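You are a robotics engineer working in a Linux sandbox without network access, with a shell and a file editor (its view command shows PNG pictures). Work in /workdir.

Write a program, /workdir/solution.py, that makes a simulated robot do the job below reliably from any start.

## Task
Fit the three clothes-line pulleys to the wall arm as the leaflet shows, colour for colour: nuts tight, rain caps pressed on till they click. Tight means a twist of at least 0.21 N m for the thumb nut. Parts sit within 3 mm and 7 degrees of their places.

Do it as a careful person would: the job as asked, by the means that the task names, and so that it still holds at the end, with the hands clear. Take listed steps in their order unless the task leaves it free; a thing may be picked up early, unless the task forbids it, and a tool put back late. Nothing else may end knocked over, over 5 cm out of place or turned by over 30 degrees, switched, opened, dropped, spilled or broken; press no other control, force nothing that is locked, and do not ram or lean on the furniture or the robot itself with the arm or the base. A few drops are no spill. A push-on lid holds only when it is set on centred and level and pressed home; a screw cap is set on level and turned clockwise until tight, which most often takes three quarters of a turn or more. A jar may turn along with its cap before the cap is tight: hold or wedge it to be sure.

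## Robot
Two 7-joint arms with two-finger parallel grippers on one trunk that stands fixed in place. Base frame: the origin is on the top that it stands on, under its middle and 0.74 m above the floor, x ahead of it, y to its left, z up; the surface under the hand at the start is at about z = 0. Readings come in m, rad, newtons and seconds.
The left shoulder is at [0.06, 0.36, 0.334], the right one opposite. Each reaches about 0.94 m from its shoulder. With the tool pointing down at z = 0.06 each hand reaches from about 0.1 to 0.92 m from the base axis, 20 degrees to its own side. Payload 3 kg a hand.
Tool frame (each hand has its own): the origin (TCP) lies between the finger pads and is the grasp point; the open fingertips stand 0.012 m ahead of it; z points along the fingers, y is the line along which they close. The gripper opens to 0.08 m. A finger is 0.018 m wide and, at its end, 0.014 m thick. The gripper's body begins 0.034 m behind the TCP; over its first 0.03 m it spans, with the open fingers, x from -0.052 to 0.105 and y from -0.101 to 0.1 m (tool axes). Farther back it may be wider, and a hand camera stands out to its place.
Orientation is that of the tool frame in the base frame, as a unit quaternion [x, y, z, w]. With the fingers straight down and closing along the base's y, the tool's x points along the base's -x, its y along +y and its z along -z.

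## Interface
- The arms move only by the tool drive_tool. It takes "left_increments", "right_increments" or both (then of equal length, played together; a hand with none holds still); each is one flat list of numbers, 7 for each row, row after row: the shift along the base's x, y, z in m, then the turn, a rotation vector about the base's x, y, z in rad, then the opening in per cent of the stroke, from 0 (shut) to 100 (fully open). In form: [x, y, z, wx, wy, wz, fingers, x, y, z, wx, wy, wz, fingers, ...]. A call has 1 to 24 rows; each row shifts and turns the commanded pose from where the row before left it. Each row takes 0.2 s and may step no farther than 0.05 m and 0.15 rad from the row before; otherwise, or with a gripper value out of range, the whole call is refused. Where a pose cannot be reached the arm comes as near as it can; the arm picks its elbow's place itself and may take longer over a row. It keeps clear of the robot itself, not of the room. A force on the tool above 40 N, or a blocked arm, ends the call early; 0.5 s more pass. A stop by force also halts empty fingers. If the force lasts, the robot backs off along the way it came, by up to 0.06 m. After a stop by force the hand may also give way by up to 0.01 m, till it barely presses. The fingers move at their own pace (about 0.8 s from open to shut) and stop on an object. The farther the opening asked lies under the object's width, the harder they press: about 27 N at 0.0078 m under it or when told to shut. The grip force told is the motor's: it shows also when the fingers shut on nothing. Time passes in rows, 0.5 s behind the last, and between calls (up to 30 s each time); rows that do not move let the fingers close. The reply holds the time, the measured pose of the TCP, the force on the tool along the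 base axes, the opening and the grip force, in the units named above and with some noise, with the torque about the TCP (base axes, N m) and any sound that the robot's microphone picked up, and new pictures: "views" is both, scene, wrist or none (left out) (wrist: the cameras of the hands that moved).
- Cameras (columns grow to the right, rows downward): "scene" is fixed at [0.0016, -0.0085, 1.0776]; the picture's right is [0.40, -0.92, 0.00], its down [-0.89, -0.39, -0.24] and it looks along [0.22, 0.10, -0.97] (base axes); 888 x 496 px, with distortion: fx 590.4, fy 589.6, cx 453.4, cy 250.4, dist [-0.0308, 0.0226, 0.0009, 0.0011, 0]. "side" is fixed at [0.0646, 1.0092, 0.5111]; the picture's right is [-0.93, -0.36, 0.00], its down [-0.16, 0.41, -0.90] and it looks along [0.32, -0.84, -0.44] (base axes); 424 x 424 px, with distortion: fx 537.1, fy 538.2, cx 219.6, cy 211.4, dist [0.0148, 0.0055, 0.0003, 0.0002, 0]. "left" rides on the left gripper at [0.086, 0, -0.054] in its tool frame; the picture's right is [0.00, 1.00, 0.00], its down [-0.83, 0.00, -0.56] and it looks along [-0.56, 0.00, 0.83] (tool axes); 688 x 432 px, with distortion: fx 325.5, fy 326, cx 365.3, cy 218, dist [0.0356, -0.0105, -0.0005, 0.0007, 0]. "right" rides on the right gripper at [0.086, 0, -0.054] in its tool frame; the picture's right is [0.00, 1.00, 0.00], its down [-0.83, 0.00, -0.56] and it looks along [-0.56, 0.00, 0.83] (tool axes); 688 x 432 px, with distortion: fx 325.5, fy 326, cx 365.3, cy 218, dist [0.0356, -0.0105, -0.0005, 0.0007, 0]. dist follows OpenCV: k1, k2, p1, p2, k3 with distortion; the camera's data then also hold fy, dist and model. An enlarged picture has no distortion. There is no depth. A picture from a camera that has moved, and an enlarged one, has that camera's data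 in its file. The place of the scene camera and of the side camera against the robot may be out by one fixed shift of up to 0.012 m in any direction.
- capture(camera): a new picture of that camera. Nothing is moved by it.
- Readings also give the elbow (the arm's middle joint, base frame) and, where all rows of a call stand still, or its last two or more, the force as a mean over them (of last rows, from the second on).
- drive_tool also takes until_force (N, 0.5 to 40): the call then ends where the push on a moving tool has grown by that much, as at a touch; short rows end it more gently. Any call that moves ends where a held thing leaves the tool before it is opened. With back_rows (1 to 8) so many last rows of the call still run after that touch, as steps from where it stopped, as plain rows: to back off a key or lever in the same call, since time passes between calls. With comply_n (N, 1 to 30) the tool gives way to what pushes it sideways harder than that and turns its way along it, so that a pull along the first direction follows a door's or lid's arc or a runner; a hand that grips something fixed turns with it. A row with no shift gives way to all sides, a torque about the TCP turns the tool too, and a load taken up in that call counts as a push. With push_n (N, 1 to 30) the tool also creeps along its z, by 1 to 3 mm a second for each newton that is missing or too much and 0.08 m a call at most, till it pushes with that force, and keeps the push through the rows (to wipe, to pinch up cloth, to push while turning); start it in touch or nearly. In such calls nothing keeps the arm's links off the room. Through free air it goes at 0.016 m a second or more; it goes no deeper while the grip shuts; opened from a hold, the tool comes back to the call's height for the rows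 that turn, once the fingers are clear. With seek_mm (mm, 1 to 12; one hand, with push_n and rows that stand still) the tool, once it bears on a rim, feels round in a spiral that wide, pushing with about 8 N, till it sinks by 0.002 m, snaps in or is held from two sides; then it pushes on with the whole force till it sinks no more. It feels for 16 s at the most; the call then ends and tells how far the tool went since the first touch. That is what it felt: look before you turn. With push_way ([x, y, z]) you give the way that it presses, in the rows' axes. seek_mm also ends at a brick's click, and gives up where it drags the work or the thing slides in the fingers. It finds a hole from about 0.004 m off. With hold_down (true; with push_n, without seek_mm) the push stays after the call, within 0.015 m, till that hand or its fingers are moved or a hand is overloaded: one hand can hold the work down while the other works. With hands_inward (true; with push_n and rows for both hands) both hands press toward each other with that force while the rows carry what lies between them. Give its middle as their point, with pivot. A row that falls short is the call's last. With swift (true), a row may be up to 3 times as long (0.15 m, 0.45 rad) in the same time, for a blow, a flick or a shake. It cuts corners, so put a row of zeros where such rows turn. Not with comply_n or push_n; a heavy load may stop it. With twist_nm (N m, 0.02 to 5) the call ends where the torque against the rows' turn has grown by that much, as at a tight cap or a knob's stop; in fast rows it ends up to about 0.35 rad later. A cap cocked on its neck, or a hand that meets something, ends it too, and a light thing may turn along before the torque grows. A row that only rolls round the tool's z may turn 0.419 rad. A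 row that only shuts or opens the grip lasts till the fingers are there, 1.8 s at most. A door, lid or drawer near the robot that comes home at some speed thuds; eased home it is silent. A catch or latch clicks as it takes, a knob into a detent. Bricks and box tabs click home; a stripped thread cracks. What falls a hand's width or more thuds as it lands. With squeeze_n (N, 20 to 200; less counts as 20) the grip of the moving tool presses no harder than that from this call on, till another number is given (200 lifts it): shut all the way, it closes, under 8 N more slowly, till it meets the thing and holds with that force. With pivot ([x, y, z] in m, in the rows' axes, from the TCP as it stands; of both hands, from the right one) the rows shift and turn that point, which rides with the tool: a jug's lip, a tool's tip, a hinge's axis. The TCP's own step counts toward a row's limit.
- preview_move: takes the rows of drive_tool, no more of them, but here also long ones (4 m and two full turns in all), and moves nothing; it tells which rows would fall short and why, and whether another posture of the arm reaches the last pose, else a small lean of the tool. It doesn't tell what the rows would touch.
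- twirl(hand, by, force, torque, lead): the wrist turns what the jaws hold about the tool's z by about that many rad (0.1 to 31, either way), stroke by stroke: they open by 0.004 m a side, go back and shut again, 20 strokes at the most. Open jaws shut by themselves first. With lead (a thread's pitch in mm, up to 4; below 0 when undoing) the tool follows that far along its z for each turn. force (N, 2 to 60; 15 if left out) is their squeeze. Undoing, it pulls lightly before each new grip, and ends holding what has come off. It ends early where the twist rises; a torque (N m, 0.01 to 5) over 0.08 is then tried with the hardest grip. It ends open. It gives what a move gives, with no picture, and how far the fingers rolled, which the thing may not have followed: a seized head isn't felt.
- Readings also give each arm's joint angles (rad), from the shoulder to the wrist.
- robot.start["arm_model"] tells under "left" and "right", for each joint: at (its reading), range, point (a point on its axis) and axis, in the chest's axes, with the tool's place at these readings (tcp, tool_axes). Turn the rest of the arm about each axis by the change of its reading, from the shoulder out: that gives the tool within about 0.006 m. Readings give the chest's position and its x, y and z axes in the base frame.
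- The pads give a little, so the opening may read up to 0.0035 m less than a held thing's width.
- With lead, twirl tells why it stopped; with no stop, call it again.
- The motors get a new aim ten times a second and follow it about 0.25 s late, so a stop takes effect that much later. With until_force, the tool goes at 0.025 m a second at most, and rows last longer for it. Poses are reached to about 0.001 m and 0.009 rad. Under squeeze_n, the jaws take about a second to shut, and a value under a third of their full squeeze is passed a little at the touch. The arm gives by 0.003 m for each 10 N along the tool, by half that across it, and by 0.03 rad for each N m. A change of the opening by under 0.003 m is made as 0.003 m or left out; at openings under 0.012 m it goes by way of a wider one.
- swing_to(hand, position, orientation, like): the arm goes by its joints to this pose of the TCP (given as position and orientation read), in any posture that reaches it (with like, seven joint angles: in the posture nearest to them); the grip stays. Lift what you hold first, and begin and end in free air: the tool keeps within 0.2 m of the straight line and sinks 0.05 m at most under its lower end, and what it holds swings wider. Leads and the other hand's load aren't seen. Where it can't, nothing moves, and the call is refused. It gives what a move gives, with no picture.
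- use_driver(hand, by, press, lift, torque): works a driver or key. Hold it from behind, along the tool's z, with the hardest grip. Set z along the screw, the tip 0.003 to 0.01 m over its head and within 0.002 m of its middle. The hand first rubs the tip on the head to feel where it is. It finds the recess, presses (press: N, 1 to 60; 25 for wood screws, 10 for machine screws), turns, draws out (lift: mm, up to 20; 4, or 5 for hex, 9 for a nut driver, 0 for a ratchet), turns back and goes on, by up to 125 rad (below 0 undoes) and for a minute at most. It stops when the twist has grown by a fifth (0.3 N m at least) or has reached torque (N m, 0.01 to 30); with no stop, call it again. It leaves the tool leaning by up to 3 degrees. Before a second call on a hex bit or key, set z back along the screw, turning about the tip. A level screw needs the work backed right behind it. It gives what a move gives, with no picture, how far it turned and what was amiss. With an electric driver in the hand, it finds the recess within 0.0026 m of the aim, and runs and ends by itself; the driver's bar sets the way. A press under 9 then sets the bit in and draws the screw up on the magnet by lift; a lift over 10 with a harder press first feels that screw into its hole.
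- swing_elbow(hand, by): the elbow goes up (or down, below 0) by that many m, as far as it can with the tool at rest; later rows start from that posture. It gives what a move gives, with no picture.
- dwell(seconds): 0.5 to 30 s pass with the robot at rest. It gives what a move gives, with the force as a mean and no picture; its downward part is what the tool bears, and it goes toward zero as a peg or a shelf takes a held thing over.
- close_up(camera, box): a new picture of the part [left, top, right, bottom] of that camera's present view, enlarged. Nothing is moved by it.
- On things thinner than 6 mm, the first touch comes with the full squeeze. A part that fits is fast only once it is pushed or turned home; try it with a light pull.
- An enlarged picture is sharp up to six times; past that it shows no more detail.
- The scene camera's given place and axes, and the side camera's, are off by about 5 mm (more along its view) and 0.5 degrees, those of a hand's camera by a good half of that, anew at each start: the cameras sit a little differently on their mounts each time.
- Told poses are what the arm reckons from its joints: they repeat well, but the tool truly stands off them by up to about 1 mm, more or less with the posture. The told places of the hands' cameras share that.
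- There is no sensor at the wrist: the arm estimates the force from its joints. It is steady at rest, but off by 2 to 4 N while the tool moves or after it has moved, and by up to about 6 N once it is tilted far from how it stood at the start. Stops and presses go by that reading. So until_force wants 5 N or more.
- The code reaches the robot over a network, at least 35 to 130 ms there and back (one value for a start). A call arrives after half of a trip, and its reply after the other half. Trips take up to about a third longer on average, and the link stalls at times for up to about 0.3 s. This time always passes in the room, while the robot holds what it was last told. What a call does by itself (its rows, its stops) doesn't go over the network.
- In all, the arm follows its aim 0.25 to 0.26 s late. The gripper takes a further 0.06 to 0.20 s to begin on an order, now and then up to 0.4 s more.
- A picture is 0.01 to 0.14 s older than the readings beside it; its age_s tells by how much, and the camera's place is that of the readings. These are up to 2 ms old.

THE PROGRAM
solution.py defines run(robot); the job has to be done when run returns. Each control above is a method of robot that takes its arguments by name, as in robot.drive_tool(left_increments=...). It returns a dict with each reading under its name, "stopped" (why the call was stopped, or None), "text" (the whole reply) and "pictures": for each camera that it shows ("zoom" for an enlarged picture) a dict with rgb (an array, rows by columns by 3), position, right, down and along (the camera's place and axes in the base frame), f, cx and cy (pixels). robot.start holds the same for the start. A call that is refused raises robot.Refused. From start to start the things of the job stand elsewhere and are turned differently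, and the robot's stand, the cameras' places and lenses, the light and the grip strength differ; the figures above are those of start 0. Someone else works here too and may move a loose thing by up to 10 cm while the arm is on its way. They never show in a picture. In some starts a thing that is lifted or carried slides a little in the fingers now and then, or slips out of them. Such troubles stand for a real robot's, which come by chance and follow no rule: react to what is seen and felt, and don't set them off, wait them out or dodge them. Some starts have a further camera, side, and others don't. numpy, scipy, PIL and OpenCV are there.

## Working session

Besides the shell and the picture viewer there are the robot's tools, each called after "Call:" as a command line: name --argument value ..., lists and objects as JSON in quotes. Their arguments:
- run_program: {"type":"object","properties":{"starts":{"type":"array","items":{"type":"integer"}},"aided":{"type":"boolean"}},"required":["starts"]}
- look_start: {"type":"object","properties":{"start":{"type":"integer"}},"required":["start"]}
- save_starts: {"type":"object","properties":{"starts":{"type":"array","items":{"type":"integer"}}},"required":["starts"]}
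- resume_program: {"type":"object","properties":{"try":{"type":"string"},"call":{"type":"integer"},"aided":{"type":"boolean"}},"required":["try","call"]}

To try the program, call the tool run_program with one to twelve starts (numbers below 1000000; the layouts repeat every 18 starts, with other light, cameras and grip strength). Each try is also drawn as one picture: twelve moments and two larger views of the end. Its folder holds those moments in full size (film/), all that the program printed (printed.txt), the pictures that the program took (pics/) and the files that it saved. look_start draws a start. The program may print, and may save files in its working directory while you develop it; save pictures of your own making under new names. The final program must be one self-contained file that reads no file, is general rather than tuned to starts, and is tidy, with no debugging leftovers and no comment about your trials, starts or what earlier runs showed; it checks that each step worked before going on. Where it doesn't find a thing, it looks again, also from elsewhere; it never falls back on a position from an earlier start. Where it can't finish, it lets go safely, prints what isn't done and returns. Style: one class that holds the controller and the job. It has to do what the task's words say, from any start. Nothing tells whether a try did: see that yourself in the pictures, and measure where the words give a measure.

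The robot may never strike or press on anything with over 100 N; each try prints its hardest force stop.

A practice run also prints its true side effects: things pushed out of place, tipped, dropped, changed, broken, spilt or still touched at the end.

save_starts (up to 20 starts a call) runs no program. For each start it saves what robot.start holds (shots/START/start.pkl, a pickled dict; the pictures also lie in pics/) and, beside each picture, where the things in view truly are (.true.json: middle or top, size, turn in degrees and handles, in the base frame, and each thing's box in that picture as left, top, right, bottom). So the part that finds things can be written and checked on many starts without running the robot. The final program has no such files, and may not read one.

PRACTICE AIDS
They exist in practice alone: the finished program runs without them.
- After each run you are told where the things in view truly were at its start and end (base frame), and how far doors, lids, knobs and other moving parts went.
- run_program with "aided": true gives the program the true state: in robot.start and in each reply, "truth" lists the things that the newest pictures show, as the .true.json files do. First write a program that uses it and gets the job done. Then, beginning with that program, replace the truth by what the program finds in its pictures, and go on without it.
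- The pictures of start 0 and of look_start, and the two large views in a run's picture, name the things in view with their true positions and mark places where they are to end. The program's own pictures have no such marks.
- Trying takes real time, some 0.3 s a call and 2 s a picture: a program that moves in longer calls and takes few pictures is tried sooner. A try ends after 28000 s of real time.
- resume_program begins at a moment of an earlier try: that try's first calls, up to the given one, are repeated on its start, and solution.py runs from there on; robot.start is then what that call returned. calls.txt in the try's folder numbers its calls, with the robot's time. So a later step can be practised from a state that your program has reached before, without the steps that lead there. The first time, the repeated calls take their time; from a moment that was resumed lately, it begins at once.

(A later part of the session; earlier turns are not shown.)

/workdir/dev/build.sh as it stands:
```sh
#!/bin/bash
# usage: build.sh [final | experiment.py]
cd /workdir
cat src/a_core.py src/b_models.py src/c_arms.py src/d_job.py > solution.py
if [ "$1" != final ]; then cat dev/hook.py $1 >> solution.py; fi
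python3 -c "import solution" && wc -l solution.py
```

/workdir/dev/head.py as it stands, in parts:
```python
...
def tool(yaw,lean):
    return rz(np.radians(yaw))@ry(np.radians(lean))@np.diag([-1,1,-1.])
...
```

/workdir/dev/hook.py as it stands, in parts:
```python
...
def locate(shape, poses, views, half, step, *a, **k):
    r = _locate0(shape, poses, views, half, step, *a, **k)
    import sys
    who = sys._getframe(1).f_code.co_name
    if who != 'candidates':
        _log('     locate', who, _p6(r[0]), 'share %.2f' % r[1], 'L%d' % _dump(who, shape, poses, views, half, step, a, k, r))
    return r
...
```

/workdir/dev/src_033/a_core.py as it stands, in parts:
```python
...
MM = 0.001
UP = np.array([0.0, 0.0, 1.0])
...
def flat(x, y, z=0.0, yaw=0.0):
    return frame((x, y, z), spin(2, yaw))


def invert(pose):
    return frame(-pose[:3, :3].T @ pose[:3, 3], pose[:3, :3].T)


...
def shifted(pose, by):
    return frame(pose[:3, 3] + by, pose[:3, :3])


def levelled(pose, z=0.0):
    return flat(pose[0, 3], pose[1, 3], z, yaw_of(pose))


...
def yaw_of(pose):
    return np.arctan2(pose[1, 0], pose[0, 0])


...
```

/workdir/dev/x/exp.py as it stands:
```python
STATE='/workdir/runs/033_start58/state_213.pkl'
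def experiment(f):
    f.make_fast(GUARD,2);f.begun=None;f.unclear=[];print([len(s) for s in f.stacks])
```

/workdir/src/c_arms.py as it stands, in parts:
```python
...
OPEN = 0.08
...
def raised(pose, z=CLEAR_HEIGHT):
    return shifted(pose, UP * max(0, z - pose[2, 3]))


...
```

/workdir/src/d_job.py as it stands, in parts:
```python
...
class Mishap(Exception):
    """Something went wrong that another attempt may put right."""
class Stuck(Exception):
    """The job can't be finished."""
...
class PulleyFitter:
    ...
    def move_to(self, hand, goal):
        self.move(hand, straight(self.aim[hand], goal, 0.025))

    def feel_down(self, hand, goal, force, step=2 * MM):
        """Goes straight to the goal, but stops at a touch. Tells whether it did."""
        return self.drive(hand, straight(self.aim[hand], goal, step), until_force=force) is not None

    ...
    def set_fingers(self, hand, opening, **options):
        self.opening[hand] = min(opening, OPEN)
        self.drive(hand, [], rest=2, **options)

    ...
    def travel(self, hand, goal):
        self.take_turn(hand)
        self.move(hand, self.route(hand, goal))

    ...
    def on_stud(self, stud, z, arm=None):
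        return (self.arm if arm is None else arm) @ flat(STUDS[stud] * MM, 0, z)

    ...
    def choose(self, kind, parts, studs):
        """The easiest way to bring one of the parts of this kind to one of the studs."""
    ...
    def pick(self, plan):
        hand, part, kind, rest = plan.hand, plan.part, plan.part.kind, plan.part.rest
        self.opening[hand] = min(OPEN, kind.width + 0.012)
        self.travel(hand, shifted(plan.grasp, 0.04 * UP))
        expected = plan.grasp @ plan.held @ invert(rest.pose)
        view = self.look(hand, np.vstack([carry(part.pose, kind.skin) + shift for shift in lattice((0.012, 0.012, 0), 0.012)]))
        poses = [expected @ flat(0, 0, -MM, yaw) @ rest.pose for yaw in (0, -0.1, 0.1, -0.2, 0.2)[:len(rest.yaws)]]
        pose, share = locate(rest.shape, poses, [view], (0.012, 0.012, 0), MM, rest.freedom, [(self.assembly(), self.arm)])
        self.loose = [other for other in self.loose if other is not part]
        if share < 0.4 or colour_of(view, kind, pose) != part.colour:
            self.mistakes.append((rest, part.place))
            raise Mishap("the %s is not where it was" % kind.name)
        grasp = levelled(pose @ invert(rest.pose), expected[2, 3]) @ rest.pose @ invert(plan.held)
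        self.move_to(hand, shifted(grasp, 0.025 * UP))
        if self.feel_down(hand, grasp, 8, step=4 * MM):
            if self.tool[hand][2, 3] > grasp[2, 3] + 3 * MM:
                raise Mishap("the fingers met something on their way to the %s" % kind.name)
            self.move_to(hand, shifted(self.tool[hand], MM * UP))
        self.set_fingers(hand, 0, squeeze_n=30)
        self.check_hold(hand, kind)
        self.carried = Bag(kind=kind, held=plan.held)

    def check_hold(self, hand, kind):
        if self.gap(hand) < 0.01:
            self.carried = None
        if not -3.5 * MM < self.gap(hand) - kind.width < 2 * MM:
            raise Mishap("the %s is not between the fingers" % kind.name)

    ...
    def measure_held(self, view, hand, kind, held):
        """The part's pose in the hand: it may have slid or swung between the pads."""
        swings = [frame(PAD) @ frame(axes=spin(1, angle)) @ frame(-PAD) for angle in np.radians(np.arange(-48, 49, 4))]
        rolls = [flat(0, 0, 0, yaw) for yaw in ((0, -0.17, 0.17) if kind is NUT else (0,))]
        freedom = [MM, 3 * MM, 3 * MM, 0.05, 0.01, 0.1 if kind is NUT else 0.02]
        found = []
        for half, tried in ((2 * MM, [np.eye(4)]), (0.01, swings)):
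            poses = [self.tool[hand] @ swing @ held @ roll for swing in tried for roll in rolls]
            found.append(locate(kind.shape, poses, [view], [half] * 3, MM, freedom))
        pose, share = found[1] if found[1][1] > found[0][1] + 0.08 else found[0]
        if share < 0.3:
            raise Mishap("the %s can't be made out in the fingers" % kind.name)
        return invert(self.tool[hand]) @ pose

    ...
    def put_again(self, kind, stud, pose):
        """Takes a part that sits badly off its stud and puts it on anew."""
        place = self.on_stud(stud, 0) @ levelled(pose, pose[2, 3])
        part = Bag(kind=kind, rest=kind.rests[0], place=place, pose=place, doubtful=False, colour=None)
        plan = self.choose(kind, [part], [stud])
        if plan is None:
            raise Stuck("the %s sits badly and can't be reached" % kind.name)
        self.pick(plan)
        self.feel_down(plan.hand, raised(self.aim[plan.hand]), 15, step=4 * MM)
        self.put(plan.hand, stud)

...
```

```bash
cd /workdir; cat src/a_core.py
```

```text
import functools
import itertools
from types import SimpleNamespace as Bag

import cv2
import numpy as np
from scipy.spatial import cKDTree
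from scipy.spatial.transform import Rotation

MM = 0.001
UP = np.array([0.0, 0.0, 1.0])


# ---------------------------------------------------------------- geometry

def unit(v):
    return v / (np.linalg.norm(v, axis=-1, keepdims=True) + 1e-12)


def wrap(angle, period=2 * np.pi):
    return (angle + period / 2) % period - period / 2


def spin(axis, angle):
    """Rotation matrices about the x (0), y (1) or z (2) axis; angle may be an array."""
    angle = np.asarray(angle, float)
    i, j = (axis + 1) % 3, (axis + 2) % 3
    m = np.zeros(angle.shape + (3, 3))
    m[..., axis, axis] = 1
    m[..., i, i] = m[..., j, j] = np.cos(angle)
    m[..., j, i] = np.sin(angle)
    m[..., i, j] = -np.sin(angle)
    return m


def frame(position=(0, 0, 0), axes=np.eye(3)):
    pose = np.eye(4)
    pose[:3, :3], pose[:3, 3] = axes, position
    return pose


def flat(x, y, z=0.0, yaw=0.0):
    return frame((x, y, z), spin(2, yaw))


def invert(pose):
    return frame(-pose[:3, :3].T @ pose[:3, 3], pose[:3, :3].T)


def carry(pose, points):
    return np.asarray(points) @ pose[:3, :3].T + pose[:3, 3]


def shifted(pose, by):
    return frame(pose[:3, 3] + by, pose[:3, :3])


def levelled(pose, z=0.0):
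    return flat(pose[0, 3], pose[1, 3], z, yaw_of(pose))


def rotvec(axes):
    return Rotation.from_matrix(axes).as_rotvec()


def turned(vector):
    return Rotation.from_rotvec(vector).as_matrix()


def yaw_of(pose):
    return np.arctan2(pose[1, 0], pose[0, 0])


def tilt_of(pose):
    return np.arccos(np.clip(pose[2, 2], -1, 1))


def apart(a, b, length, angle):
    """Whether two poses differ by more than a length or an angle."""
    return np.linalg.norm(a[:3, 3] - b[:3, 3]) > length or np.linalg.norm(rotvec(a[:3, :3] @ b[:3, :3].T)) > angle


def straight(start, goal, step, turn=0.1):
    """Poses on the straight way from start to goal."""
    way, twist = goal[:3, 3] - start[:3, 3], rotvec(goal[:3, :3] @ start[:3, :3].T)
    count = int(max(np.linalg.norm(way) / step, np.linalg.norm(twist) / turn)) + 1
    return [frame(start[:3, 3] + t * way, turned(t * twist) @ start[:3, :3]) for t in np.arange(1, count + 1) / count]


# ---------------------------------------------------------------- shapes

def make_shape(rings=(), lines=(), walls=(), boxes=(), step=1.5):
    """A model, given in mm: circles (x, radius, z) and lines (a, b[, step]) that show as
    edges, and the upright cylinders (x, radius, z0, z1) and boxes (low, high) it is made of."""
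    points, tangents = [np.zeros((0, 3))], [np.zeros((0, 3))]
    for x, radius, z in rings:
        a = np.linspace(0, 2 * np.pi, int(np.clip(2 * np.pi * radius / step, 14, 64)), endpoint=False)
        points.append(np.c_[x + radius * np.cos(a), radius * np.sin(a), z + 0 * a])
        tangents.append(np.c_[-np.sin(a), np.cos(a), 0 * a])
    for a, b, *own in lines:
        a, b = np.array(a, float), np.array(b, float)
        length = np.linalg.norm(b - a)
        count = max(2, int(length / (own[0] if own else step)))
        inset = min(1.5 / length, 0.35)
        points.append(a + np.linspace(inset, 1 - inset, count)[:, None] * (b - a))
        tangents.append(np.tile(unit(b - a), (count, 1)))
    return Bag(points=np.vstack(points) * MM, tangents=np.vstack(tangents),
               walls=np.reshape(walls, (-1, 4)) * MM, boxes=np.reshape(boxes, (-1, 2, 3)) * MM, play=0.06 * MM)


def rectangle(x0, x1, y0, y1, z, step=1.5):
    corners = [(x0, y0, z), (x1, y0, z), (x1, y1, z), (x0, y1, z)]
    return [(corners[i - 1], corners[i], step) for i in range(4)]


def join(pieces):
    """One shape made of upright (shape, x, z) pieces that sit with a little play."""
    return Bag(points=np.vstack([s.points + (x, 0, z) for s, x, z in pieces]),
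               tangents=np.vstack([s.tangents for s, _, _ in pieces]),
               walls=np.vstack([s.walls + (x, 0, z, z) for s, x, z in pieces]),
               boxes=np.vstack([s.boxes + (x, 0, z) for s, x, z in pieces]), play=0.2 * MM)


def outline(shape, eye):
    """Points and directions of the edges and silhouettes that a shape shows to an eye in its own frame."""
    points, tangents = [shape.points], [shape.tangents]
    for x, radius, z0, z1 in shape.walls:
        away = np.array([eye[0] - x, eye[1]])
        reach = np.linalg.norm(away)
        if z1 - z0 < 6 * MM or reach < 2.5 * radius:
            continue
        z = np.arange(z0 + 1.5 * MM, z1 - 1.4 * MM, max(1.5 * MM, (z1 - z0) / 14))
        for side in (-1, 1):
            a = np.arctan2(away[1], away[0]) + side * np.arccos(radius / reach)
            points.append(np.c_[0 * z + x + radius * np.cos(a), 0 * z + radius * np.sin(a), z])
            tangents.append(np.tile(UP, (len(z), 1)))
    points, tangents = np.vstack(points), np.vstack(tangents)
    keep = ~blocked(shape, points, eye, -0.15 * MM)
    return points[keep], tangents[keep]


def distance(shape, points):
    """Signed distance from points in a shape's frame to its body."""
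    best = np.full(points.shape[:-1], 1.0)
    outside = [np.stack([np.hypot(points[..., 0] - x, points[..., 1]) - radius,
                         np.abs(points[..., 2] - (z0 + z1) / 2) - (z1 - z0) / 2], -1)
               for x, radius, z0, z1 in shape.walls]
    outside += [np.abs(points - (low + high) / 2) - (high - low) / 2 for low, high in shape.boxes]
    for d in outside:
        best = np.minimum(best, np.linalg.norm(np.maximum(d, 0), axis=-1) + np.minimum(d.max(-1), 0))
    return best


def skin(shape, step=5 * MM):
    """Points all over a shape's surface."""
    def spread(low, high):
        return np.linspace(low, high, int((high - low) / step) + 2)

    points = [np.stack(np.meshgrid(*map(spread, low, high)), -1).reshape(-1, 3) for low, high in shape.boxes]
    for x, radius, z0, z1 in shape.walls:
        for r, z in itertools.product(spread(0, radius), spread(z0, z1)):
            points.append(spin(2, spread(0, 2 * np.pi * r) / max(r, 1e-6)) @ (r, 0, z) + (x, 0, 0))
    points = np.vstack(points)
    return points[distance(shape, points) > -1e-5]


def blocked(shape, points, eye, grow):
    """Which points (in a shape's frame) the shape, grown by that much, hides from the eye."""
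    way = eye - points
    way = np.where(np.abs(way) < 1e-9, 1e-9, way)
    hit = np.zeros(len(points), bool)
    for low, high in shape.boxes:
        a, b = (low - grow - points) / way, (high + grow - points) / way
        hit |= np.maximum(np.minimum(a, b).max(1), 0) < np.minimum(np.maximum(a, b).min(1), 1)
    for x, radius, z0, z1 in shape.walls:
        p = points[:, :2] - (x, 0)
        square = (way[:, :2] ** 2).sum(1)
        middle = -(p * way[:, :2]).sum(1) / square
        half = np.sqrt(np.maximum(middle ** 2 - ((p ** 2).sum(1) - (radius + grow) ** 2) / square, 0))
        a, b = (z0 - grow - points[:, 2]) / way[:, 2], (z1 + grow - points[:, 2]) / way[:, 2]
        hit |= (np.max([np.minimum(a, b), middle - half, 0 * a], 0)
                < np.min([np.maximum(a, b), middle + half, 0 * a + 1], 0))
    return hit


FINGER_EDGES = [((6.2, 0.5, 12.2), (9.2, 9.6, 9.8)), ((8.4, 14.35, 10.3), (8.7, 14.4, -5.3)),
                ((8.95, 8.15, -5.25), (-8.9, 8.1, -5.35)), ((-8.8, 0.3, -4.9), (-8.95, 8.5, -5.05)),
                ((-9.15, 0.13, -4.95), (-9.05, 0.04, 1.45)), ((8.75, 0.2, -4.95), (9.0, 8.3, -5.15)),
                ((9.0, 15.55, -5.55), (9.75, 21.25, -15.2)), ((8.85, 8.0, -5.45), (10.2, 16.9, -20.9)),
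                ((-9.15, 8.15, -5.65), (-9.7, 12.4, -13.1))]
FINGER_BOXES = [((-9, -0.5, -5.5), (9, 14.5, 12)), ((-10, 8, -13), (10, 20, -5)),
                ((-10.5, 12, -22), (10.5, 25, -13)), ((-10.5, 13, -34), (10.5, 27, -22))]


@functools.lru_cache(None)
def finger_shapes(gap):
    """The fingers at an opening: their edges as the hand's camera sees them, and their bodies."""
    def both(pairs):
        return [[(x, side * (y + gap / MM / 2), z) for x, y, z in pair] for pair in pairs for side in (-1, 1)]
    return make_shape(lines=both(FINGER_EDGES), step=1.0), make_shape(boxes=np.sort(both(FINGER_BOXES), 1))


# ---------------------------------------------------------------- pictures

def make_view(picture, mount=np.eye(4), screens=()):
    """An undistorted picture with its camera, corrected by mount, and the (shape, pose) pairs
    that hide things in it."""
    u, _, vt = np.linalg.svd(np.array([picture["right"], picture["down"], picture["along"]]).T)
    lens = np.array([[picture["f"], 0, picture["cx"]], [0, picture.get("fy", picture["f"]), picture["cy"]], [0, 0, 1]])
    rgb = np.ascontiguousarray(picture["rgb"])
    if "dist" in picture:
        maps = cv2.initUndistortRectifyMap(lens, np.array(picture["dist"]), None, lens, rgb.shape[1::-1], cv2.CV_32FC1)
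        rgb = cv2.remap(rgb, *maps, cv2.INTER_CUBIC, borderMode=cv2.BORDER_REPLICATE)
    return Bag(rgb=rgb, tone=cv2.GaussianBlur(np.sqrt(rgb.astype(np.float32) + 8) * 16, (0, 0), 0.7),
               pose=frame(picture["position"], u @ vt) @ mount, lens=lens, screens=list(screens), fields={})


def project(view, points):
    rays = (np.asarray(points) - view.pose[:3, 3]) @ view.pose[:3, :3] @ view.lens.T
    return rays[..., :2] / np.maximum(rays[..., 2:], 1e-3)


def pixels_per_metre(view, points):
    return view.lens[0, 0] / np.linalg.norm(points - view.pose[:3, 3], axis=-1)


def sample(image, pixels):
    pixels = np.asarray(pixels, np.float32)
    return cv2.remap(image, pixels[..., 0], pixels[..., 1], cv2.INTER_LINEAR, borderMode=cv2.BORDER_REPLICATE)


def in_sight(view, points, others=()):
    pixels = project(view, points)
    seen = np.all((pixels > 3) & (pixels < np.array(view.rgb.shape[1::-1]) - 4), 1)
    for shape, pose in [*view.screens, *others]:
        back = invert(pose)
        seen &= ~blocked(shape, carry(back, points), carry(back, view.pose[:3, 3]), 0.6 * MM)
    return seen


def visible_outline(view, shape, pose, others=()):
    points, tangents = outline(shape, carry(invert(pose), view.pose[:3, 3]))
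    keep = in_sight(view, carry(pose, points), others)
    return points[keep], tangents[keep]


def find_edges(view, points, tangents, reach):
    """Looks across each model edge, up to reach (m) away, for an edge in the picture that runs
    the same way. Gives its pixel, the normal, the pixels to a metre there and its strength."""
    pixels = project(view, points)
    along = unit(project(view, points + tangents * 1e-4) - pixels)
    normals = along[:, ::-1] * (-1, 1)
    scale = pixels_per_metre(view, points)
    width = max(1.5, reach * np.median(scale))
    offsets = np.arange(-np.ceil(width) - 1, np.ceil(width) + 1.1, 0.5)
    spread = max(1.0, 0.5 * MM * np.median(scale))
    lanes = [sample(view.tone, (pixels + k * spread * along)[:, None] + offsets[:, None] * normals[:, None])
             for k in (-1, -0.5, 0, 0.5, 1)]
    profile = np.mean(lanes, 0)
    slope = np.linalg.norm(profile[:, 2:] - profile[:, :-2], axis=2)
    aside = np.linalg.norm(lanes[-1] - lanes[0], axis=2)[:, 2:-2] / (2 * spread)
    offsets, middle = offsets[2:-2], slope[:, 1:-1]
    peaks = (middle >= slope[:, 2:]) & (middle > slope[:, :-2]) & (aside < 0.6 * middle)
    merit = peaks * np.sqrt(middle) * np.exp(-0.5 * (offsets / width) ** 2)
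    rows, best = np.arange(len(points)), merit.argmax(1)
    a, b, c = (slope[rows, best + k] for k in range(3))
    offset = offsets[best] + np.clip(0.25 * (a - c) / np.minimum(a - 2 * b + c, -1e-6), -0.5, 0.5)
    return pixels + offset[:, None] * normals, normals, scale, b * (merit.max(1) > 0)


def fit(shape, pose, views, freedom, reaches, others=()):
    """Moves a shape from pose till its edges lie on those in the views. freedom is how far it may
    be off, along and about its own axes. Gives the pose and the share of its edges that were found,
    taken in the direction where it is least."""
    change, freedom = np.zeros(6), np.array(freedom, float)

    def at(change):
        return pose @ frame(change[:3], turned(change[3:]))

    for reach in reaches:
        marks = []
        for view in views:
            now = at(change)
            points, tangents = visible_outline(view, shape, now, others)
            if len(points):
                marks.append((view, points, *find_edges(view, carry(now, points), tangents @ now[:3, :3].T, reach)))
        if sum(len(mark[1]) for mark in marks) < 12:
            return pose, 0.0
        scale = np.concatenate([mark[4] for mark in marks])
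        strength = np.concatenate([mark[5] for mark in marks])
        noise = np.hypot(0.25, shape.play * scale)

        def misses(change):
            now = at(change)
            return np.concatenate([((project(view, carry(now, points)) - found) * normals).sum(1)
                                   for view, points, found, normals, _, _ in marks])

        miss = misses(change)
        slopes = np.array([(misses(change + step) - miss) / 1e-5 for step in np.eye(6) * 1e-5]).T
        step = np.zeros(6)
        for share_of_reach in (0.6, 0.4, 0.25, 0.15, 0.1):
            width = np.maximum(share_of_reach * reach * scale, 1.5 * noise)
            weight = np.clip(strength / 6 - 0.3, 0, 1) / (1 + ((miss + slopes @ step) / width) ** 2) ** 2 / width ** 2
            step = -np.linalg.solve(slopes.T @ (slopes * weight[:, None]) + np.diag(freedom ** -2),
                                    slopes.T @ (weight * miss) + change / freedom ** 2)
        change = change + step
    met = (np.abs(miss + slopes @ step) < 2.5 * noise) & (strength > 2.5)
    facing = (np.vstack([mark[3] for mark in marks]) @ spin(2, np.arange(6) * np.pi / 6)[:, 0, :2].T) ** 2
    return at(change), (met @ facing / (facing.sum(0) + 0.5)).min()


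def edge_field(view, blur):
    """Twice the direction of each pixel's edge as a vector: near 1 long at a clear edge, else short."""
    if blur not in view.fields:
        gx, gy = (cv2.Sobel(view.tone, cv2.CV_32F, dx, 1 - dx, scale=0.125) for dx in (1, 0))
        xx, yy, xy = (gx * gx).sum(2), (gy * gy).sum(2), (gx * gy).sum(2)
        size = np.sqrt(xx + yy)
        crest = np.clip((size - cv2.GaussianBlur(size, (0, 0), 2.0)) / (0.25 * size + 0.7), 0, 1)
        field = np.dstack([xx - yy, 2 * xy]) * (crest / (xx + yy + 6.0))[..., None]
        view.fields[blur] = cv2.GaussianBlur(field, (0, 0), blur) * np.float32(max(1.0, blur))
    return view.fields[blur]


def lattice(half, step):
    axes = [np.arange(-int(h / step), int(h / step) + 1) * step for h in half]
    return np.stack(np.meshgrid(*axes, indexing="ij"), -1).reshape(-1, len(half))


def match(view, field, points, tangents, shifts):
    """How well edges of the picture run along the model's, for each shift of the model."""
    t = unit(project(view, points + tangents * 1e-4) - project(view, points))
    wanted = np.float32([t[:, 1] ** 2 - t[:, 0] ** 2, -2 * t[:, 0] * t[:, 1]])
    into = view.pose[:3, :3] @ view.lens.T
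    rays, moves = np.float32((points - view.pose[:3, 3]) @ into).T, np.float32(shifts @ into).T[..., None]
    scores = []
    for i in range(0, len(shifts), 2000):
        u, v, depth = (moves[k, i:i + 2000] + rays[k] for k in range(3))
        depth = np.maximum(depth, np.float32(1e-3))
        found = cv2.remap(field, u / depth, v / depth, cv2.INTER_LINEAR)
        scores.append(np.maximum(found[..., 0] * wanted[0] + found[..., 1] * wanted[1], 0).mean(1))
    return np.concatenate(scores)


def search(shape, poses, view, half, step, others=(), keep=4):
    """Tries the poses at shifts of up to half along the base axes, and gives the best few
    that lie apart."""
    shifts = lattice(half, step)
    field = edge_field(view, max(0.7, round(0.45 * step * pixels_per_metre(view, poses[0][:3, 3]), 1)))
    places, scores, turns = [], [], []
    for pose in poses:
        eye = carry(invert(pose), view.pose[:3, 3])
        points, tangents = visible_outline(view, shape, pose, others) if max(half) < 0.03 else outline(shape, eye)
        if len(points) < 10:
            continue
        order = np.argsort(np.arange(len(points)) * 0.618034 % 1)
        points, tangents, tried = carry(pose, points[order]), tangents[order] @ pose[:3, :3].T, shifts
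        if len(shifts) > 1500:
            tried = shifts[np.argpartition(-match(view, field, points[:28], tangents[:28], shifts), 700)[:700]]
        scores.append(match(view, field, points[:130], tangents[:130], tried))
        places.append(tried + pose[:3, 3])
        turns += [pose[:3, :3]] * len(tried)
    if not turns:
        return []
    places, scores, best = np.vstack(places), np.concatenate(scores), []
    for _ in range(keep):
        i = scores.argmax()
        if scores[i] > 0:
            best.append(frame(places[i], turns[i]))
            scores[np.linalg.norm(places - places[i], axis=1) < max(2.1 * step, max(half) / 20)] = 0
    return best


def candidates(shape, poses, views, half, step, freedom, others=(), keep=4):
    """A coarse search in the first view, then a fine fit in all. Gives (pose, share) pairs, the best first."""
    reaches = [r for r in (5 * MM, 3 * MM, 2 * MM) if r < 1.6 * step] + [1.2 * MM, 0.7 * MM, 0.4 * MM, 0.3 * MM]
    found = [fit(shape, start, views, freedom, reaches, others) for start in search(shape, poses, views[0], half, step, others, keep)]
    if step > 2.5 * MM:
        found = [max(rough, locate(shape, [rough[0]], views, (1.5 * step, 1.5 * step, 0), MM, freedom, others, 2), key=share_of)
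                 for rough in found]
    return sorted(found + [(poses[0], 0.0)], key=share_of, reverse=True)


def locate(*args, **options):
    return candidates(*args, **options)[0]


def share_of(found):
    return found[1]
```

```bash
cd /workdir; cat src/b_models.py src/c_arms.py; cat dev/hook.py; cat dev/rp.py
```

```text
# ---------------------------------------------------------------- the things of the job (mm)

ROOM_FREEDOM = [0.01, 0.01, 4 * MM, 0.004, 0.004, 0.1]
LEVEL_FREEDOM = [4 * MM, 4 * MM, 2 * MM, 1e-4, 1e-4, 0.1]
STUDS = np.array([-100, 0, 100])
BEAM_TOP, STUD_TOP, TRAY_FLOOR = 14 * MM, 68.3 * MM, 4 * MM
WALL_ARM = make_shape(
    rings=[(x, 3, 68.3) for x in STUDS],
    lines=[edge for x in STUDS for s in (-33.5, 33.5) for edge in rectangle(x + s - 2.25, x + s + 2.25, -7.65, 7.65, 14, 2)]
    + [((-195, y, 14), (155, y, 14), 7) for y in (-20, 20)] + [((155, -20, 14), (155, 20, 14), 4)]
    + rectangle(-205, -200, -60, 60, 60, 6),
    walls=[(x, 4, 14, 67.3) for x in STUDS],
    boxes=[((-200, -20, 0), (155, 20, 14)), ((-205, -60, 0), (-200, 60, 60)),
           *[((-200, -2, 14), (-200 + 11 * k, 2, 64 - 10 * k)) for k in (1, 2, 3, 4)]])
TRAY = make_shape(
    lines=[((-128, y, 14), (128, y, 14), 8) for y in (-93.5, -90, 90, 93.5)]
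    + [((x, -77, 14), (x, 77, 14), 6) for x in (-144.5, -141, 141, 144.5)],
    boxes=[((x - 3, -93.5, 0), (x + 3, 93.5, 14)) for x in (-141.5, 141.5)]
    + [((-144.5, y - 3, 0), (144.5, y + 3, 14)) for y in (-90.5, 90.5)])
BUSH = make_shape(rings=[(0, 13, 0), (0, 13, 4), (0, 6.8, 24), (0, 4.25, 24)], walls=[(0, 13, 0, 4), (0, 7.5, 4, 23.2), (0, 6.8, 23, 24)])
PULLEY = make_shape(rings=[(0, 29, 0), (0, 29, 18), (0, 9, 18)], walls=[(0, 29, z, z + 4.5) for z in (0, 4.5, 9, 13.5)])
GUARD = make_shape(
    rings=[(0, 4.65, 32)],
    lines=rectangle(-34.75, 34.75, -11.95, 11.95, 32, 2) + [((-32, y, 29), (32, y, 29), 4) for y in (-12, 12)]
    + [((x, y, 5.5), (x, y, 29), 3) for x in (-35, -32, 32, 35) for y in (-12, 12)]
    + [((x, -7, 0), (x, 7, 0), 3) for x in (-35, -32, 32, 35)],
    boxes=[((-35, -12, 29), (35, 12, 32))] + [((x - 1.5, -w, z), (x + 1.5, w, 32)) for x in (-33.5, 33.5) for w, z in ((12, 5.5), (7, 0))])
NUT_CORNERS = 15 * spin(2, np.radians(np.arange(15, 400, 30)))[:, :2, 0]
NUT = make_shape(rings=[(0, 5, 14)], lines=[((*a, z), (*b, z), 2) for a, b in zip(NUT_CORNERS, NUT_CORNERS[1:]) for z in (4, 14)],
                 walls=[(0, 14.55, 4, 9), (0, 14.55, 9, 14), (0, 9, 0, 4)])
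CAP_WALLS = [(0, 8, 0, 14), (0, 5.5, 14, 15.8), (0, 3, 15, 17)]
CAP_DOME = [(x, 0, 4.8 + np.sqrt(149 - x * x)) for x in np.linspace(-8, 8, 6)]
CAP = make_shape(rings=[(0, 8, 0), (0, 8, 14)], walls=CAP_WALLS)
LYING_CAP = make_shape(rings=[(0, 8, 0)], lines=zip(CAP_DOME, CAP_DOME[1:]), walls=CAP_WALLS[:1])


class Kind(Bag):
    __eq__, __hash__ = object.__eq__, object.__hash__


def make_rest(shape, tilt, yaws):
    """A way to stand or lie, tilted about the part's x: its pose over a level place on the floor,
    and the turns in which it has to be looked for."""
    axes = spin(0, np.radians(tilt))
    points = skin(shape) @ axes.T
    pose = frame((0, -points[:, 1].mean() * abs(axes[2, 1]), -points[:, 2].min()), axes)
    return Bag(shape=shape, pose=pose, yaws=np.radians(yaws), upset=tilt > 0, on_side=0 < tilt < 180,
               freedom=(np.reshape(LEVEL_FREEDOM, (2, 3)) @ np.abs(axes)).ravel())


def make_kind(name, rests, width, grip, seat, slack, lowered, period, mouth=0):
    """A kind of part: its width between the fingers, how far above its foot it is gripped, where its
    foot is when it is home, how much higher it may then seem, how low the fingers take it, the turn
    (degrees) that leaves it looking the same, and how far above its foot its hole begins."""
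    points = skin(rests[0].shape)
    return Kind(name=name, shape=rests[0].shape, skin=points, height=points[:, 2].max(), rests=rests,
                width=width * MM, grip=grip * MM, seat=seat * MM, slack=slack * MM, lowered=lowered * MM,
                period=np.radians(period), mouth=mouth * MM)


BUSH = make_kind("axle bush", [make_rest(BUSH, 0, [0]), make_rest(BUSH, 106, range(0, 360, 10))],
                 width=15, grip=18.5, seat=14, slack=1.7, lowered=14, period=15)
PULLEY = make_kind("pulley", [make_rest(PULLEY, 0, [0])],
                   width=58, grip=10, seat=18, slack=0.3, lowered=26, period=15)
GUARD = make_kind("line guard", [make_rest(GUARD, 0, range(0, 180, 5)), make_rest(GUARD, 90, range(0, 360, 5)),
                                 make_rest(GUARD, 180, range(0, 180, 5))],
                  width=70, grip=27, seat=9, slack=2, lowered=9, period=180, mouth=29)
NUT = make_kind("thumb nut", [make_rest(NUT, 0, [0, 10, 20])],
                width=29, grip=10.5, seat=41, slack=2.5, lowered=48, period=30)
CAP = make_kind("rain cap", [make_rest(CAP, 0, [0]), make_rest(LYING_CAP, 90, range(0, 360, 10))],
                width=16, grip=11.5, seat=59.5, slack=3, lowered=59.5, period=15)
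STEPS = [BUSH, PULLEY, GUARD, NUT, CAP]
PITCH = 1.25 * MM
WALL_ARM_SKIN, TRAY_SKIN, TRAY_HALF = skin(WALL_ARM), skin(TRAY), (0.141, 0.09)
SHEET_CORNERS = [(0, -212, 1), (0, 212, 1), (152, 212, 264), (152, -212, 264)]
LEAFLET = make_shape(lines=[(SHEET_CORNERS[i - 1], SHEET_CORNERS[i], 8) for i in range(4)])
COLOURS = ("red", "green", "blue")


def on_sheet(across, up):
    """Points on the leaflet, in its frame, from mm across it and up its slope."""
    return np.stack(np.broadcast_arrays(up * 0.5, across, up * 0.866 + 1), -1) * MM


PLAN_PANEL = on_sheet(np.arange(-208, -96, 0.4), np.arange(25, 110, 0.4)[:, None])
SHEET_SKIN = on_sheet(np.linspace(-215, 215, 30), np.linspace(0, 308, 22)[:, None]).reshape(-1, 3)


def colour_of(view, kind, pose):
    """A pulley's colour, from its upper face; other parts are all alike."""
    if kind is not PULLEY:
        return None
    face = carry(pose, spin(2, np.arange(24) * np.pi / 12) @ (0.019, 0, 0.018))
    pixels = project(view, face[in_sight(view, face)] if in_sight(view, face).any() else face)
    return COLOURS[np.median(sample(view.rgb, pixels[None])[0], 0).argmax()]


def read_plan(view, leaflet):
    """The pulleys' colours, from the wall plate on, in the leaflet's view from above; None if unclear."""
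    panel = cv2.GaussianBlur(sample(view.rgb, project(view, carry(leaflet, PLAN_PANEL))).astype(np.float32), (0, 0), 1) + 1
    panel /= cv2.blur(cv2.morphologyEx(panel, cv2.MORPH_CLOSE, np.ones((61, 15))), (15, 15))
    ink = cv2.morphologyEx(np.uint8(panel.min(2) < 0.75), cv2.MORPH_CLOSE, np.ones((21, 1)))
    ink = cv2.morphologyEx(ink, cv2.MORPH_OPEN, np.ones((11, 11)))
    count, labels, stats, _ = cv2.connectedComponentsWithStats(ink)
    if count < 2:
        return None
    drawing = 1 + stats[1:, cv2.CC_STAT_AREA].argmax()
    left, _, width, height, _ = stats[drawing]
    places = []
    for channel in range(3):
        lead = (panel[..., channel] - np.delete(panel, channel, 2).max(2)) * (labels == drawing)
        columns = np.nonzero(lead > max(0.04, 0.6 * lead.max()))[1]
        if len(columns) < 20:
            return None
        places.append((np.median(columns) - left) / width)
    spacing = np.diff(np.sort(places))
    if width < 3 * height or spacing.min() < 0.18 or spacing.max() > 0.38:
        return None
    towards_tip = np.sign(np.mean(places) - 0.5)  # the pulleys sit nearer to the tip than to the plate
    return [COLOURS[i] for i in np.argsort(towards_tip * np.array(places))]


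# ---------------------------------------------------------------- the arms

SIDE = {"left": 1, "right": -1}
SHOULDER = {hand: np.array([0.06, 0.36 * side, 0.334]) for hand, side in SIDE.items()}
JOINT_LOW = np.array([-1.728, 0.105, -1.5, -0.576, -3.648])  # joints 2, 4, 5, 6 and 7
JOINT_HIGH = np.array([1.728, 3.037, 1.5, 3.124, 2.077])
WRIST_FLIP = -0.2  # joint 6; beyond it the wrist may turn over
PAD, FINGERTIP = 3.5 * MM * UP, 12 * MM * UP  # in the tool's frame
CAMERA = frame((0.086, 0, -0.054), spin(1, -0.5984) @ spin(2, np.pi / 2))
HAND = make_shape(boxes=[((-20, -103, -62), (20, 103, -34)), ((-31, -106, -125), (31, 103, -62)),
                         ((-54, -18, -85), (-20, 18, -45)), ((20, -7, -100), (82, 7, -65)),
                         ((78, -22, -85), (102, 22, -48)), ((102, -22, -80), (111, 22, -58)),
                         ((-48, -90, -265), (48, 90, -108))])
HAND_CORNERS = np.array([corner for box in HAND.boxes for corner in itertools.product(*box.T)])
POST_PLACES = [(60, 360, 65), (60, -360, 65), (0, 0, 40)]  # x, y and radius of the arms' feet and the camera's mast
POSTS = make_shape(boxes=[((x - r, y - r, -10), (x + r, y + r, 400)) for x, y, r in POST_PLACES])
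TRUNK = np.vstack([skin(make_shape(walls=[(0, r, 0, 400)]), 0.02) + (x * MM, y * MM, 0) for x, y, r in POST_PLACES])
OPEN = 0.08
CLEAR_HEIGHT = 0.115  # the fingers and what they hold pass over all things of the job


def hand_pose(position, yaw, lean):
    """The fingers point down and close along a level line. At yaw 0 that is the base's y and the
    camera is toward -x; a lean above 0 points the fingers toward the camera's side."""
    return frame(position, spin(2, yaw) @ spin(1, lean) @ np.diag([-1.0, 1, -1]))


def pose_at(point, tool_point, yaw, lean):
    """The hand's pose that has a point of the tool at a point of the room."""
    return hand_pose(point, yaw, lean) @ frame(-np.asarray(tool_point))


def raised(pose, z=CLEAR_HEIGHT):
    return shifted(pose, UP * max(0, z - pose[2, 3]))


def to_polar(hand, pose):
    """Bearing and distance from the shoulder, height, yaw against the bearing, and lean."""
    x, y, _ = pose[:3, 3] - SHOULDER[hand]
    bearing, yaw = np.arctan2(y, x), np.arctan2(-pose[0, 1], pose[1, 1])
    along = spin(2, -yaw) @ pose[:3, 2]
    middle = -0.8 * SIDE[hand]
    return np.array([bearing, np.hypot(x, y), pose[2, 3], wrap(yaw - bearing - middle) + middle,
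                     np.arctan2(-along[0], -along[2])])


def from_polar(hand, polar):
    bearing, radius, z, yaw, lean = polar
    x, y = SHOULDER[hand][:2] + radius * np.array([np.cos(bearing), np.sin(bearing)])
    return hand_pose((x, y, z), yaw + bearing, lean)


def polar_path(hand, start, goal):
    """Poses on a way that swings round the shoulder and never winds the wrist past its limits."""
    a, b = to_polar(hand, start), to_polar(hand, goal)
    d = b - a
    count = int(max(np.linalg.norm([d[0] * max(a[1], b[1]), d[1], d[2]]) / 0.035, np.hypot(d[0] + d[3], d[4]) / 0.12)) + 1
    return [from_polar(hand, a + t * d) for t in np.arange(1, count + 1) / count]


def clearance(pose, gap, cloud):
    """The least distance of the hand and its fingers from the table and from a cloud of points."""
    lowest = carry(pose, HAND_CORNERS)[:, 2].min()
    away = np.linalg.norm(cloud - pose[:3, 3], axis=1)
    body, fingers = (carry(invert(pose), cloud[near]) for near in ((away < 0.34) & (cloud[:, 2] > lowest - 0.03), away < 0.09))
    return min(lowest - TRAY_FLOOR - 2 * MM, distance(HAND, body).min(initial=0.03) - MM,
               distance(finger_shapes(gap)[1], fingers).min(initial=0.03))


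def strain(hand, pose, gap, cloud):
    """How awkward it is to come down to a pose; inf where it can't be done."""
    room = min(joint_room(hand, pose), joint_room(hand, raised(pose)))
    if room < 0.045:
        return np.inf
    free = clearance(pose, gap, cloud)
    if free < 0.5 * MM:
        return np.inf
    return 0.04 / (room - 0.03) + 2.5 * MM / free + 0.06 * to_polar(hand, pose)[3] ** 2


def easiest(hand, poses, gap, cloud):
    return min(((strain(hand, pose, gap, cloud), pose) for pose in poses), key=lambda option: option[0])


def joint_room(hand, pose):
    """How far (rad) the joints stay from their limits at a pose, in the best posture with the elbow up."""
    mirror = np.diag([1.0, -SIDE[hand], 1])
    q7 = np.linspace(JOINT_LOW[4], JOINT_HIGH[4], 160)
    link6 = mirror @ pose[:3, :3] @ mirror @ spin(2, -q7)
    back = SHOULDER["right"] - mirror @ pose[:3, 3] + link6 @ (-0.088, 0, 0.207)
    upper, fore = np.hypot(0.0825, 0.316), np.hypot(0.0825, 0.384)
    cosine = ((back ** 2).sum(1) - upper ** 2 - fore ** 2) / (2 * upper * fore)
    q4 = np.arccos(np.clip(cosine, -1, 1)) + np.arctan2(0.0825, 0.316) + np.arctan2(0.0825, 0.384)
    a = spin(1, -q4) @ (-0.0825, 0, -0.316) + (0.0825, 0, -0.384)
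    b = np.einsum("nji,nj->ni", link6, back)
    q5 = np.arcsin(np.clip(-b[:, 1] / a[:, 0], -1, 1))
    q6 = wrap(np.arctan2(a[:, 0] * np.cos(q5), a[:, 2]) - np.arctan2(b[:, 0], b[:, 2]) - 1.3) + 1.3
    link3 = link6 @ spin(1, -q6) @ spin(2, -q5) @ spin(1, -q4)
    joints = np.c_[np.arccos(np.clip(link3[:, 2, 2], -1, 1)), q4, q5, q6, q7]
    room = np.minimum(np.minimum(joints - JOINT_LOW, JOINT_HIGH - joints).min(1), 4 * (0.97 - cosine))
    elbow_up = (np.abs(link3[:, 2, 1]) < 0.45) & ((link3[:, :, 1] * np.cross(back, UP)).sum(1) > 0)
    usable = elbow_up & (np.abs(b[:, 1]) < np.abs(a[:, 0]))
    highest = np.where(usable, np.abs(link3[:, 2, 1]), 1).argmin()
    return min(np.where(usable, room, -1).max(), q6[highest] - WRIST_FLIP)


# ======== dev hook (not part of the final program) ========
import os as _os, pickle as _pk, time as _tm, traceback as _tb
np.set_printoptions(precision=2, suppress=True, linewidth=200)
_LOG = []; _T0 = _tm.time()
_SELF = []
def _log(*a):
    if _LOG: print(*a, file=_LOG[0]); _LOG[0].flush()
def _p6(T): return np.r_[T[:3, 3] * 1000, np.degrees(rotvec(T[:3, :3]))].round(1)
def _fmt(x):
    if isinstance(x, np.ndarray) and x.shape == (4, 4): return str(_p6(x))
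    if isinstance(x, Kind): return x.name
    if isinstance(x, Bag) and hasattr(x, 'grasp'): return 'plan(%s %s %s stud %d polar %s)' % (x.hand, x.part.kind.name, x.part.colour, x.stud, (to_polar(x.hand, x.grasp) * [57.3, 1000, 1000, 57.3, 57.3]).round())
    if isinstance(x, Bag): return '.'
    if isinstance(x, (list, tuple)): return '(' + ', '.join(map(_fmt, x[:6])) + ')'
    if isinstance(x, float): return '%.4f' % x
    return str(x)[:90]
class _Proxy:
    def __init__(s, r):
        s.r = r; s.start = r.start; s.Refused = r.Refused; s.n = 0; s.k = 0; s.truth = None
        s.f = None if 'replay' in type(r).__dict__ else open('rec.pkl', 'wb'); s.save('start', {}, r.start)
    def save(s, name, kw, rep):
        if s.f:
            d = dict(rep); d['pictures'] = {k: {a: (b if a != 'rgb' else cv2.imencode('.jpg', b, [1, 97, cv2.IMWRITE_JPEG_SAMPLING_FACTOR, cv2.IMWRITE_JPEG_SAMPLING_FACTOR_444])[1] if False else None) for a, b in v.items()} for k, v in rep.get('pictures', {}).items()}
            _pk.dump((s.n, name, kw, d), s.f); s.f.flush()
    def __getattr__(s, name):
        def call(**kw):
            try: rep = getattr(s.r, name)(**kw)
            except s.Refused as e:
                s.n += 1; _log('   #%d REFUSED' % s.n, name, e); raise
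            s.n += 1; s.save(name, kw, rep)
            s.k += len(rep.get('pictures', {}))
            if rep.get('truth'): s.truth = rep['truth']
            if name == 'drive_tool':
                h = 'left' if 'left_increments' in kw else 'right'; inc = np.reshape(kw[h + '_increments'], (-1, 7))
                _log('   #%d t%.0f %s n%d d%s w%.2f g%.0f' % (s.n, rep['time'], h[0], len(inc), (inc[:, :3].sum(0) * 1000).round(1), inc[:, 5].sum(), inc[-1, 6]), {k: v for k, v in kw.items() if 'incr' not in k} or '',
                     '->', (np.array(rep[h + '_position']) * 1000).round(1), 'F', rep[h + '_contact_force'], 'Tz', rep[h + '_wrist_torque'][2], 'gap %.1f' % (rep[h + '_finger_gap'] * 1000), rep[h + '_gripper_force'],
                     (rep['stopped'] or '')[:110], [l for l in rep['text'].splitlines() if l.startswith('heard')] or '')
            elif name == 'preview_move': _log('   #%d preview' % s.n, rep['text'][:200])
            else: _log('   #%d' % s.n, name, kw.get('box', ''), 'P%d' % s.k, (rep.get('stopped') or '')[:200])
            return rep
        return call
def _wrap(name):
    f = getattr(PulleyFitter, name)
    def g(self, *a, **k):
        if name in ('choose', 'make_fast') and _LF and not _os.path.exists('state_%d.pkl' % _PX[0].n): _pk.dump(dict({a: b for a, b in self.__dict__.items() if a not in ('robot', 'readings', 'loose', 'stacks', 'mistakes', 'carried') and not callable(b)}, readings={a: b for a, b in self.readings.items() if a != 'pictures'}, loose=[dict(p.__dict__, kind=STEPS.index(p.kind), rest=[r is p.rest for r in p.kind.rests].index(True)) for p in self.loose], stacks=[[(STEPS.index(k), 0) for k in s] for s in self.stacks], lens={h: (v.rgb.shape, v.lens) for h, v in self.lens.items()}), open('state_%d.pkl' % _PX[0].n, 'wb'))
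        _log('>', name, _fmt(a), '[%.0f/%.0f]' % (_tm.time() - _T0, _tm.process_time())); r = f(self, *a, **k)
        if r is not None: _log('<', name, _fmt(r))
        if name == 'scan': _log('  loose', [(p.kind.name.split()[-1], p.colour or '', *(p.place[:2, 3] * 1000).round().astype(int).tolist(), int(np.degrees(tilt_of(p.pose))), '?' * int(p.doubtful)) for p in self.loose])
        return r
    setattr(PulleyFitter, name, g)
for _n in dir(PulleyFitter):
    if _n in 'find_arm read_leaflet calibrate scan choose pick put line_up measure_held see_on_stud put_again press screw_down make_fast search_for fit_parts let_go twist_held set_down thread_on untwist withdraw'.split(): _wrap(_n)
_locate0 = locate
def locate(shape, poses, views, half, step, *a, **k):
    r = _locate0(shape, poses, views, half, step, *a, **k)
    import sys
    who = sys._getframe(1).f_code.co_name
    if who != 'candidates':
        _log('     locate', who, _p6(r[0]), 'share %.2f' % r[1], 'L%d' % _dump(who, shape, poses, views, half, step, a, k, r))
    return r
_NL = [0]; _LF = []
def _dump(who, shape, poses, views, half, step, a, k, r):
    _NL[0] += 1
    if _LF:
        _pk.dump(dict(i=_NL[0], who=who, shape=shape, poses=poses, views=[dict(k=v.k, pose=v.pose, screens=v.screens, meta=v.meta) for v in views], half=half, step=step, a=a, kw=k, r=r, truth=_PX[0].truth, n=_PX[0].n), _LF[0]); _LF[0].flush()
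    return _NL[0]
_PX = []
_make_view0 = make_view
def make_view(picture, *a):
    v = _make_view0(picture, *a); v.k = _PX[0].k if _PX else -1; v.meta = {a: b for a, b in picture.items() if a != 'rgb'}
    return v
_spot0 = PulleyFitter.spot_parts
def _spot(self, view, middle, half):
    _dump('spot_parts', None, middle, [view], half, 0, (), {}, None); return _spot0(self, view, middle, half)
PulleyFitter.spot_parts = _spot
def run(robot):
    _LOG[:] = [open(getattr(robot, 'logname', None) if 'replay' in type(robot).__dict__ else 'log.txt', 'w')]
    p = _Proxy(robot); _PX[:] = [p]; _LF[:] = [open('loc.pkl', 'wb')]
    try:
        if 'STATE' in globals():
            f = PulleyFitter.__new__(PulleyFitter); d = _pk.load(open(STATE, 'rb')); f.__dict__.update(d); f.robot = p
            f.loose = [Bag(**dict(q, kind=STEPS[q['kind']], rest=STEPS[q['kind']].rests[q.get('rest', 0)], place=q.get('place', q['pose']))) for q in d['loose']]; f.stacks = [[STEPS[k] for k, z in s] for s in d['stacks']]
            f.mistakes, f.carried, f.begun, f.unclear, f.clicked = [], None, d.get('begun'), d.get('unclear', []), d.get('clicked', False); f.mount = {h: frame(m[:3, 3], turned(rotvec(m[:3, :3]))) for h, m in f.mount.items()}; f.tool = {h: frame(m[:3, 3], turned(rotvec(m[:3, :3]))) for h, m in f.tool.items()}; d['aim'] = {h: frame(m[:3, 3], turned(rotvec(m[:3, :3]))) for h, m in d['aim'].items()}
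            f.lens = {h: Bag(rgb=np.zeros(v[0], np.uint8), lens=v[1]) for h, v in d['lens'].items()}; f.survey = lambda: None; f.aim = d.get('aim', dict(f.tool))
        else: f = PulleyFitter(p)
        globals().get('experiment', PulleyFitter.run)(f)
    except Exception:
        _log(_tb.format_exc()); print(_tb.format_exc().splitlines()[-1][:200])
"""tools for recorded runs"""
import sys,pickle,glob,cv2,numpy as np,os
sys.path.insert(0,'/workdir/dev')
from pk import mont
for _f in ('a_core','b_models','c_arms','d_job'): exec(open(f'/workdir/src/{_f}.py').read())
np.set_printoptions(precision=2,suppress=True,linewidth=170)
def rdir(r): return r if os.path.isdir(r) else sorted(glob.glob(f'/workdir/runs/{r}'))[-1]
@functools.lru_cache(None)
def picfiles(r):
    fs=sorted(glob.glob(rdir(r)+'/pics/*.png'),key=lambda f:int(os.path.basename(f).split('_')[0]));n0=os.path.basename(fs[0]).split('_')[0]
    n=sum(len(d.get('pictures',{})) for i,_,_,d in stream(rdir(r)+'/rec.pkl') if i>0)
    return fs[len(fs)-n:]
def pic(r,k): return np.ascontiguousarray(cv2.imread(picfiles(r)[k-1])[...,::-1])
def stream(f):
    f=open(f,'rb')
    while True:
        try: yield pickle.load(f)
        except Exception: return
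def locs(r): return list(stream(rdir(r)+'/loc.pkl'))
def views(r,L):
    o=[]
    for w in L['views']:
        v=make_view(dict(w['meta'],rgb=pic(r,w['k'])));v.pose=w['pose'];v.screens=w['screens'];o.append(v)
    return o
def p6(T): return np.r_[T[:3,3]*1000,np.degrees(rotvec(T[:3,:3]))].round(1)
def bright(im): return np.uint8(255*(im/255)**.7)
def draw(v,shape,pose,im=None,col=(255,0,0),others=()):
    im=bright(v.rgb) if im is None else im
    P,_=visible_outline(v,shape,pose,others)
    if len(P):
      for u in project(v,carry(pose,P)): cv2.circle(im,tuple(int(a) for a in np.round(np.clip(u,-999,9999)*16)),12,col,-1,cv2.LINE_AA,4)
    return im
def others_of(L): return L['a'][1] if len(L['a'])>1 else L['kw'].get('others',())
if __name__=='__main__':
    r=sys.argv[1];ims=[];names=[];A=None
    for a in sys.argv[2:]:
        if a[0]=='P': ims.append(bright(pic(r,int(a[1:]))));names.append(a)
        elif a[0]=='L':
            A=A or {L['i']:L for L in locs(r)};L=A[int(a[1:])]
            for v in views(r,L): ims.append(draw(v,L['shape'],L['r'][0],others=others_of(L)));names.append('%s %s %.2f'%(a,L['who'],L['r'][1]))
        else: r=a;A=None
    mont(ims,2,names=names,sc=1 if len(ims)<7 else .75)
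```

```bash
cd /workdir; python3 - <<'E'
p='src/d_job.py';s=open(p).read()
old=s[s.index("        grasp = levelled(pose @ invert(rest.pose), expected[2, 3])"):s.index("    def check_hold")]
new='''        self.grip(hand, kind, levelled(pose @ invert(rest.pose), expected[2, 3]) @ rest.pose @ invert(plan.held), plan.held)

    def grip(self, hand, kind, grasp, held):
        self.move_to(hand, shifted(grasp, 0.025 * UP))
        if self.feel_down(hand, grasp, 8, step=4 * MM):
            if self.tool[hand][2, 3] > grasp[2, 3] + 3 * MM:
                raise Mishap("the fingers met something on their way to the %s" % kind.name)
            self.move_to(hand, shifted(self.tool[hand], MM * UP))
        self.set_fingers(hand, 0, squeeze_n=30)
        self.check_hold(hand, kind)
        self.carried = Bag(kind=kind, held=held)

'''
s=s.replace(old,new)
old=s[s.index("        found = []\n        for half, tried in"):s.index('        if share < 0.3:\n            raise Mishap("the %s can\'t be made out')]
new='''
        def look_for(tried, half):
            poses = [self.tool[hand] @ swing @ held @ roll for swing in tried for roll in rolls]
            return locate(kind.shape, poses, [view], [half] * 3, MM, freedom)

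        pose, share = look_for([np.eye(4)], 2 * MM)
        if share < 0.55:
            swung, swung_share = look_for(swings, 0.01)
            if swung_share > share + 0.15:
                pose, share = swung, swung_share
'''
s=s.replace(old,new)
old=s[s.index("        place = self.on_stud(stud, 0) @ levelled(pose, pose[2, 3])"):s.index("        self.feel_down(plan.hand, raised(self.aim[plan.hand]), 15")]
new='''        place = self.on_stud(stud, pose[2, 3]) @ flat(0, 0, 0, yaw_of(pose))
        part = Bag(kind=kind, rest=kind.rests[0], place=place, pose=place, doubtful=False, colour=None)
        plan = self.choose(kind, [part], [stud])
        if plan is None:
            raise Stuck("the %s sits badly and can't be reached" % kind.name)
        self.opening[plan.hand] = OPEN
        self.travel(plan.hand, shifted(plan.grasp, 0.04 * UP))
        self.grip(plan.hand, kind, plan.grasp, invert(plan.grasp) @ self.on_stud(stud, 0) @ pose)
'''
s=s.replace(old,new)
open(p,'w').write(s)
E
sed -n '/def measure_held/,/def put_pose/p' src/d_job.py; dev/build.sh dev/x/exp.py; ls runs | tail -5
```

```text
    def measure_held(self, view, hand, kind, held):
        """The part's pose in the hand: it may have slid or swung between the pads."""
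        swings = [frame(PAD) @ frame(axes=spin(1, angle)) @ frame(-PAD) for angle in np.radians(np.arange(-48, 49, 4))]
        rolls = [flat(0, 0, 0, yaw) for yaw in ((0, -0.17, 0.17) if kind is NUT else (0,))]
        freedom = [MM, 3 * MM, 3 * MM, 0.05, 0.01, 0.1 if kind is NUT else 0.02]

        def look_for(tried, half):
            poses = [self.tool[hand] @ swing @ held @ roll for swing in tried for roll in rolls]
            return locate(kind.shape, poses, [view], [half] * 3, MM, freedom)

        pose, share = look_for([np.eye(4)], 2 * MM)
        if share < 0.55:
            swung, swung_share = look_for(swings, 0.01)
            if swung_share > share + 0.15:
                pose, share = swung, swung_share
        if share < 0.3:
            raise Mishap("the %s can't be made out in the fingers" % kind.name)
        return invert(self.tool[hand]) @ pose

    def put_pose(self, hand, stud):
1444 solution.py
033_start56
033_start57
033_start58
033_start64
034_start58
```

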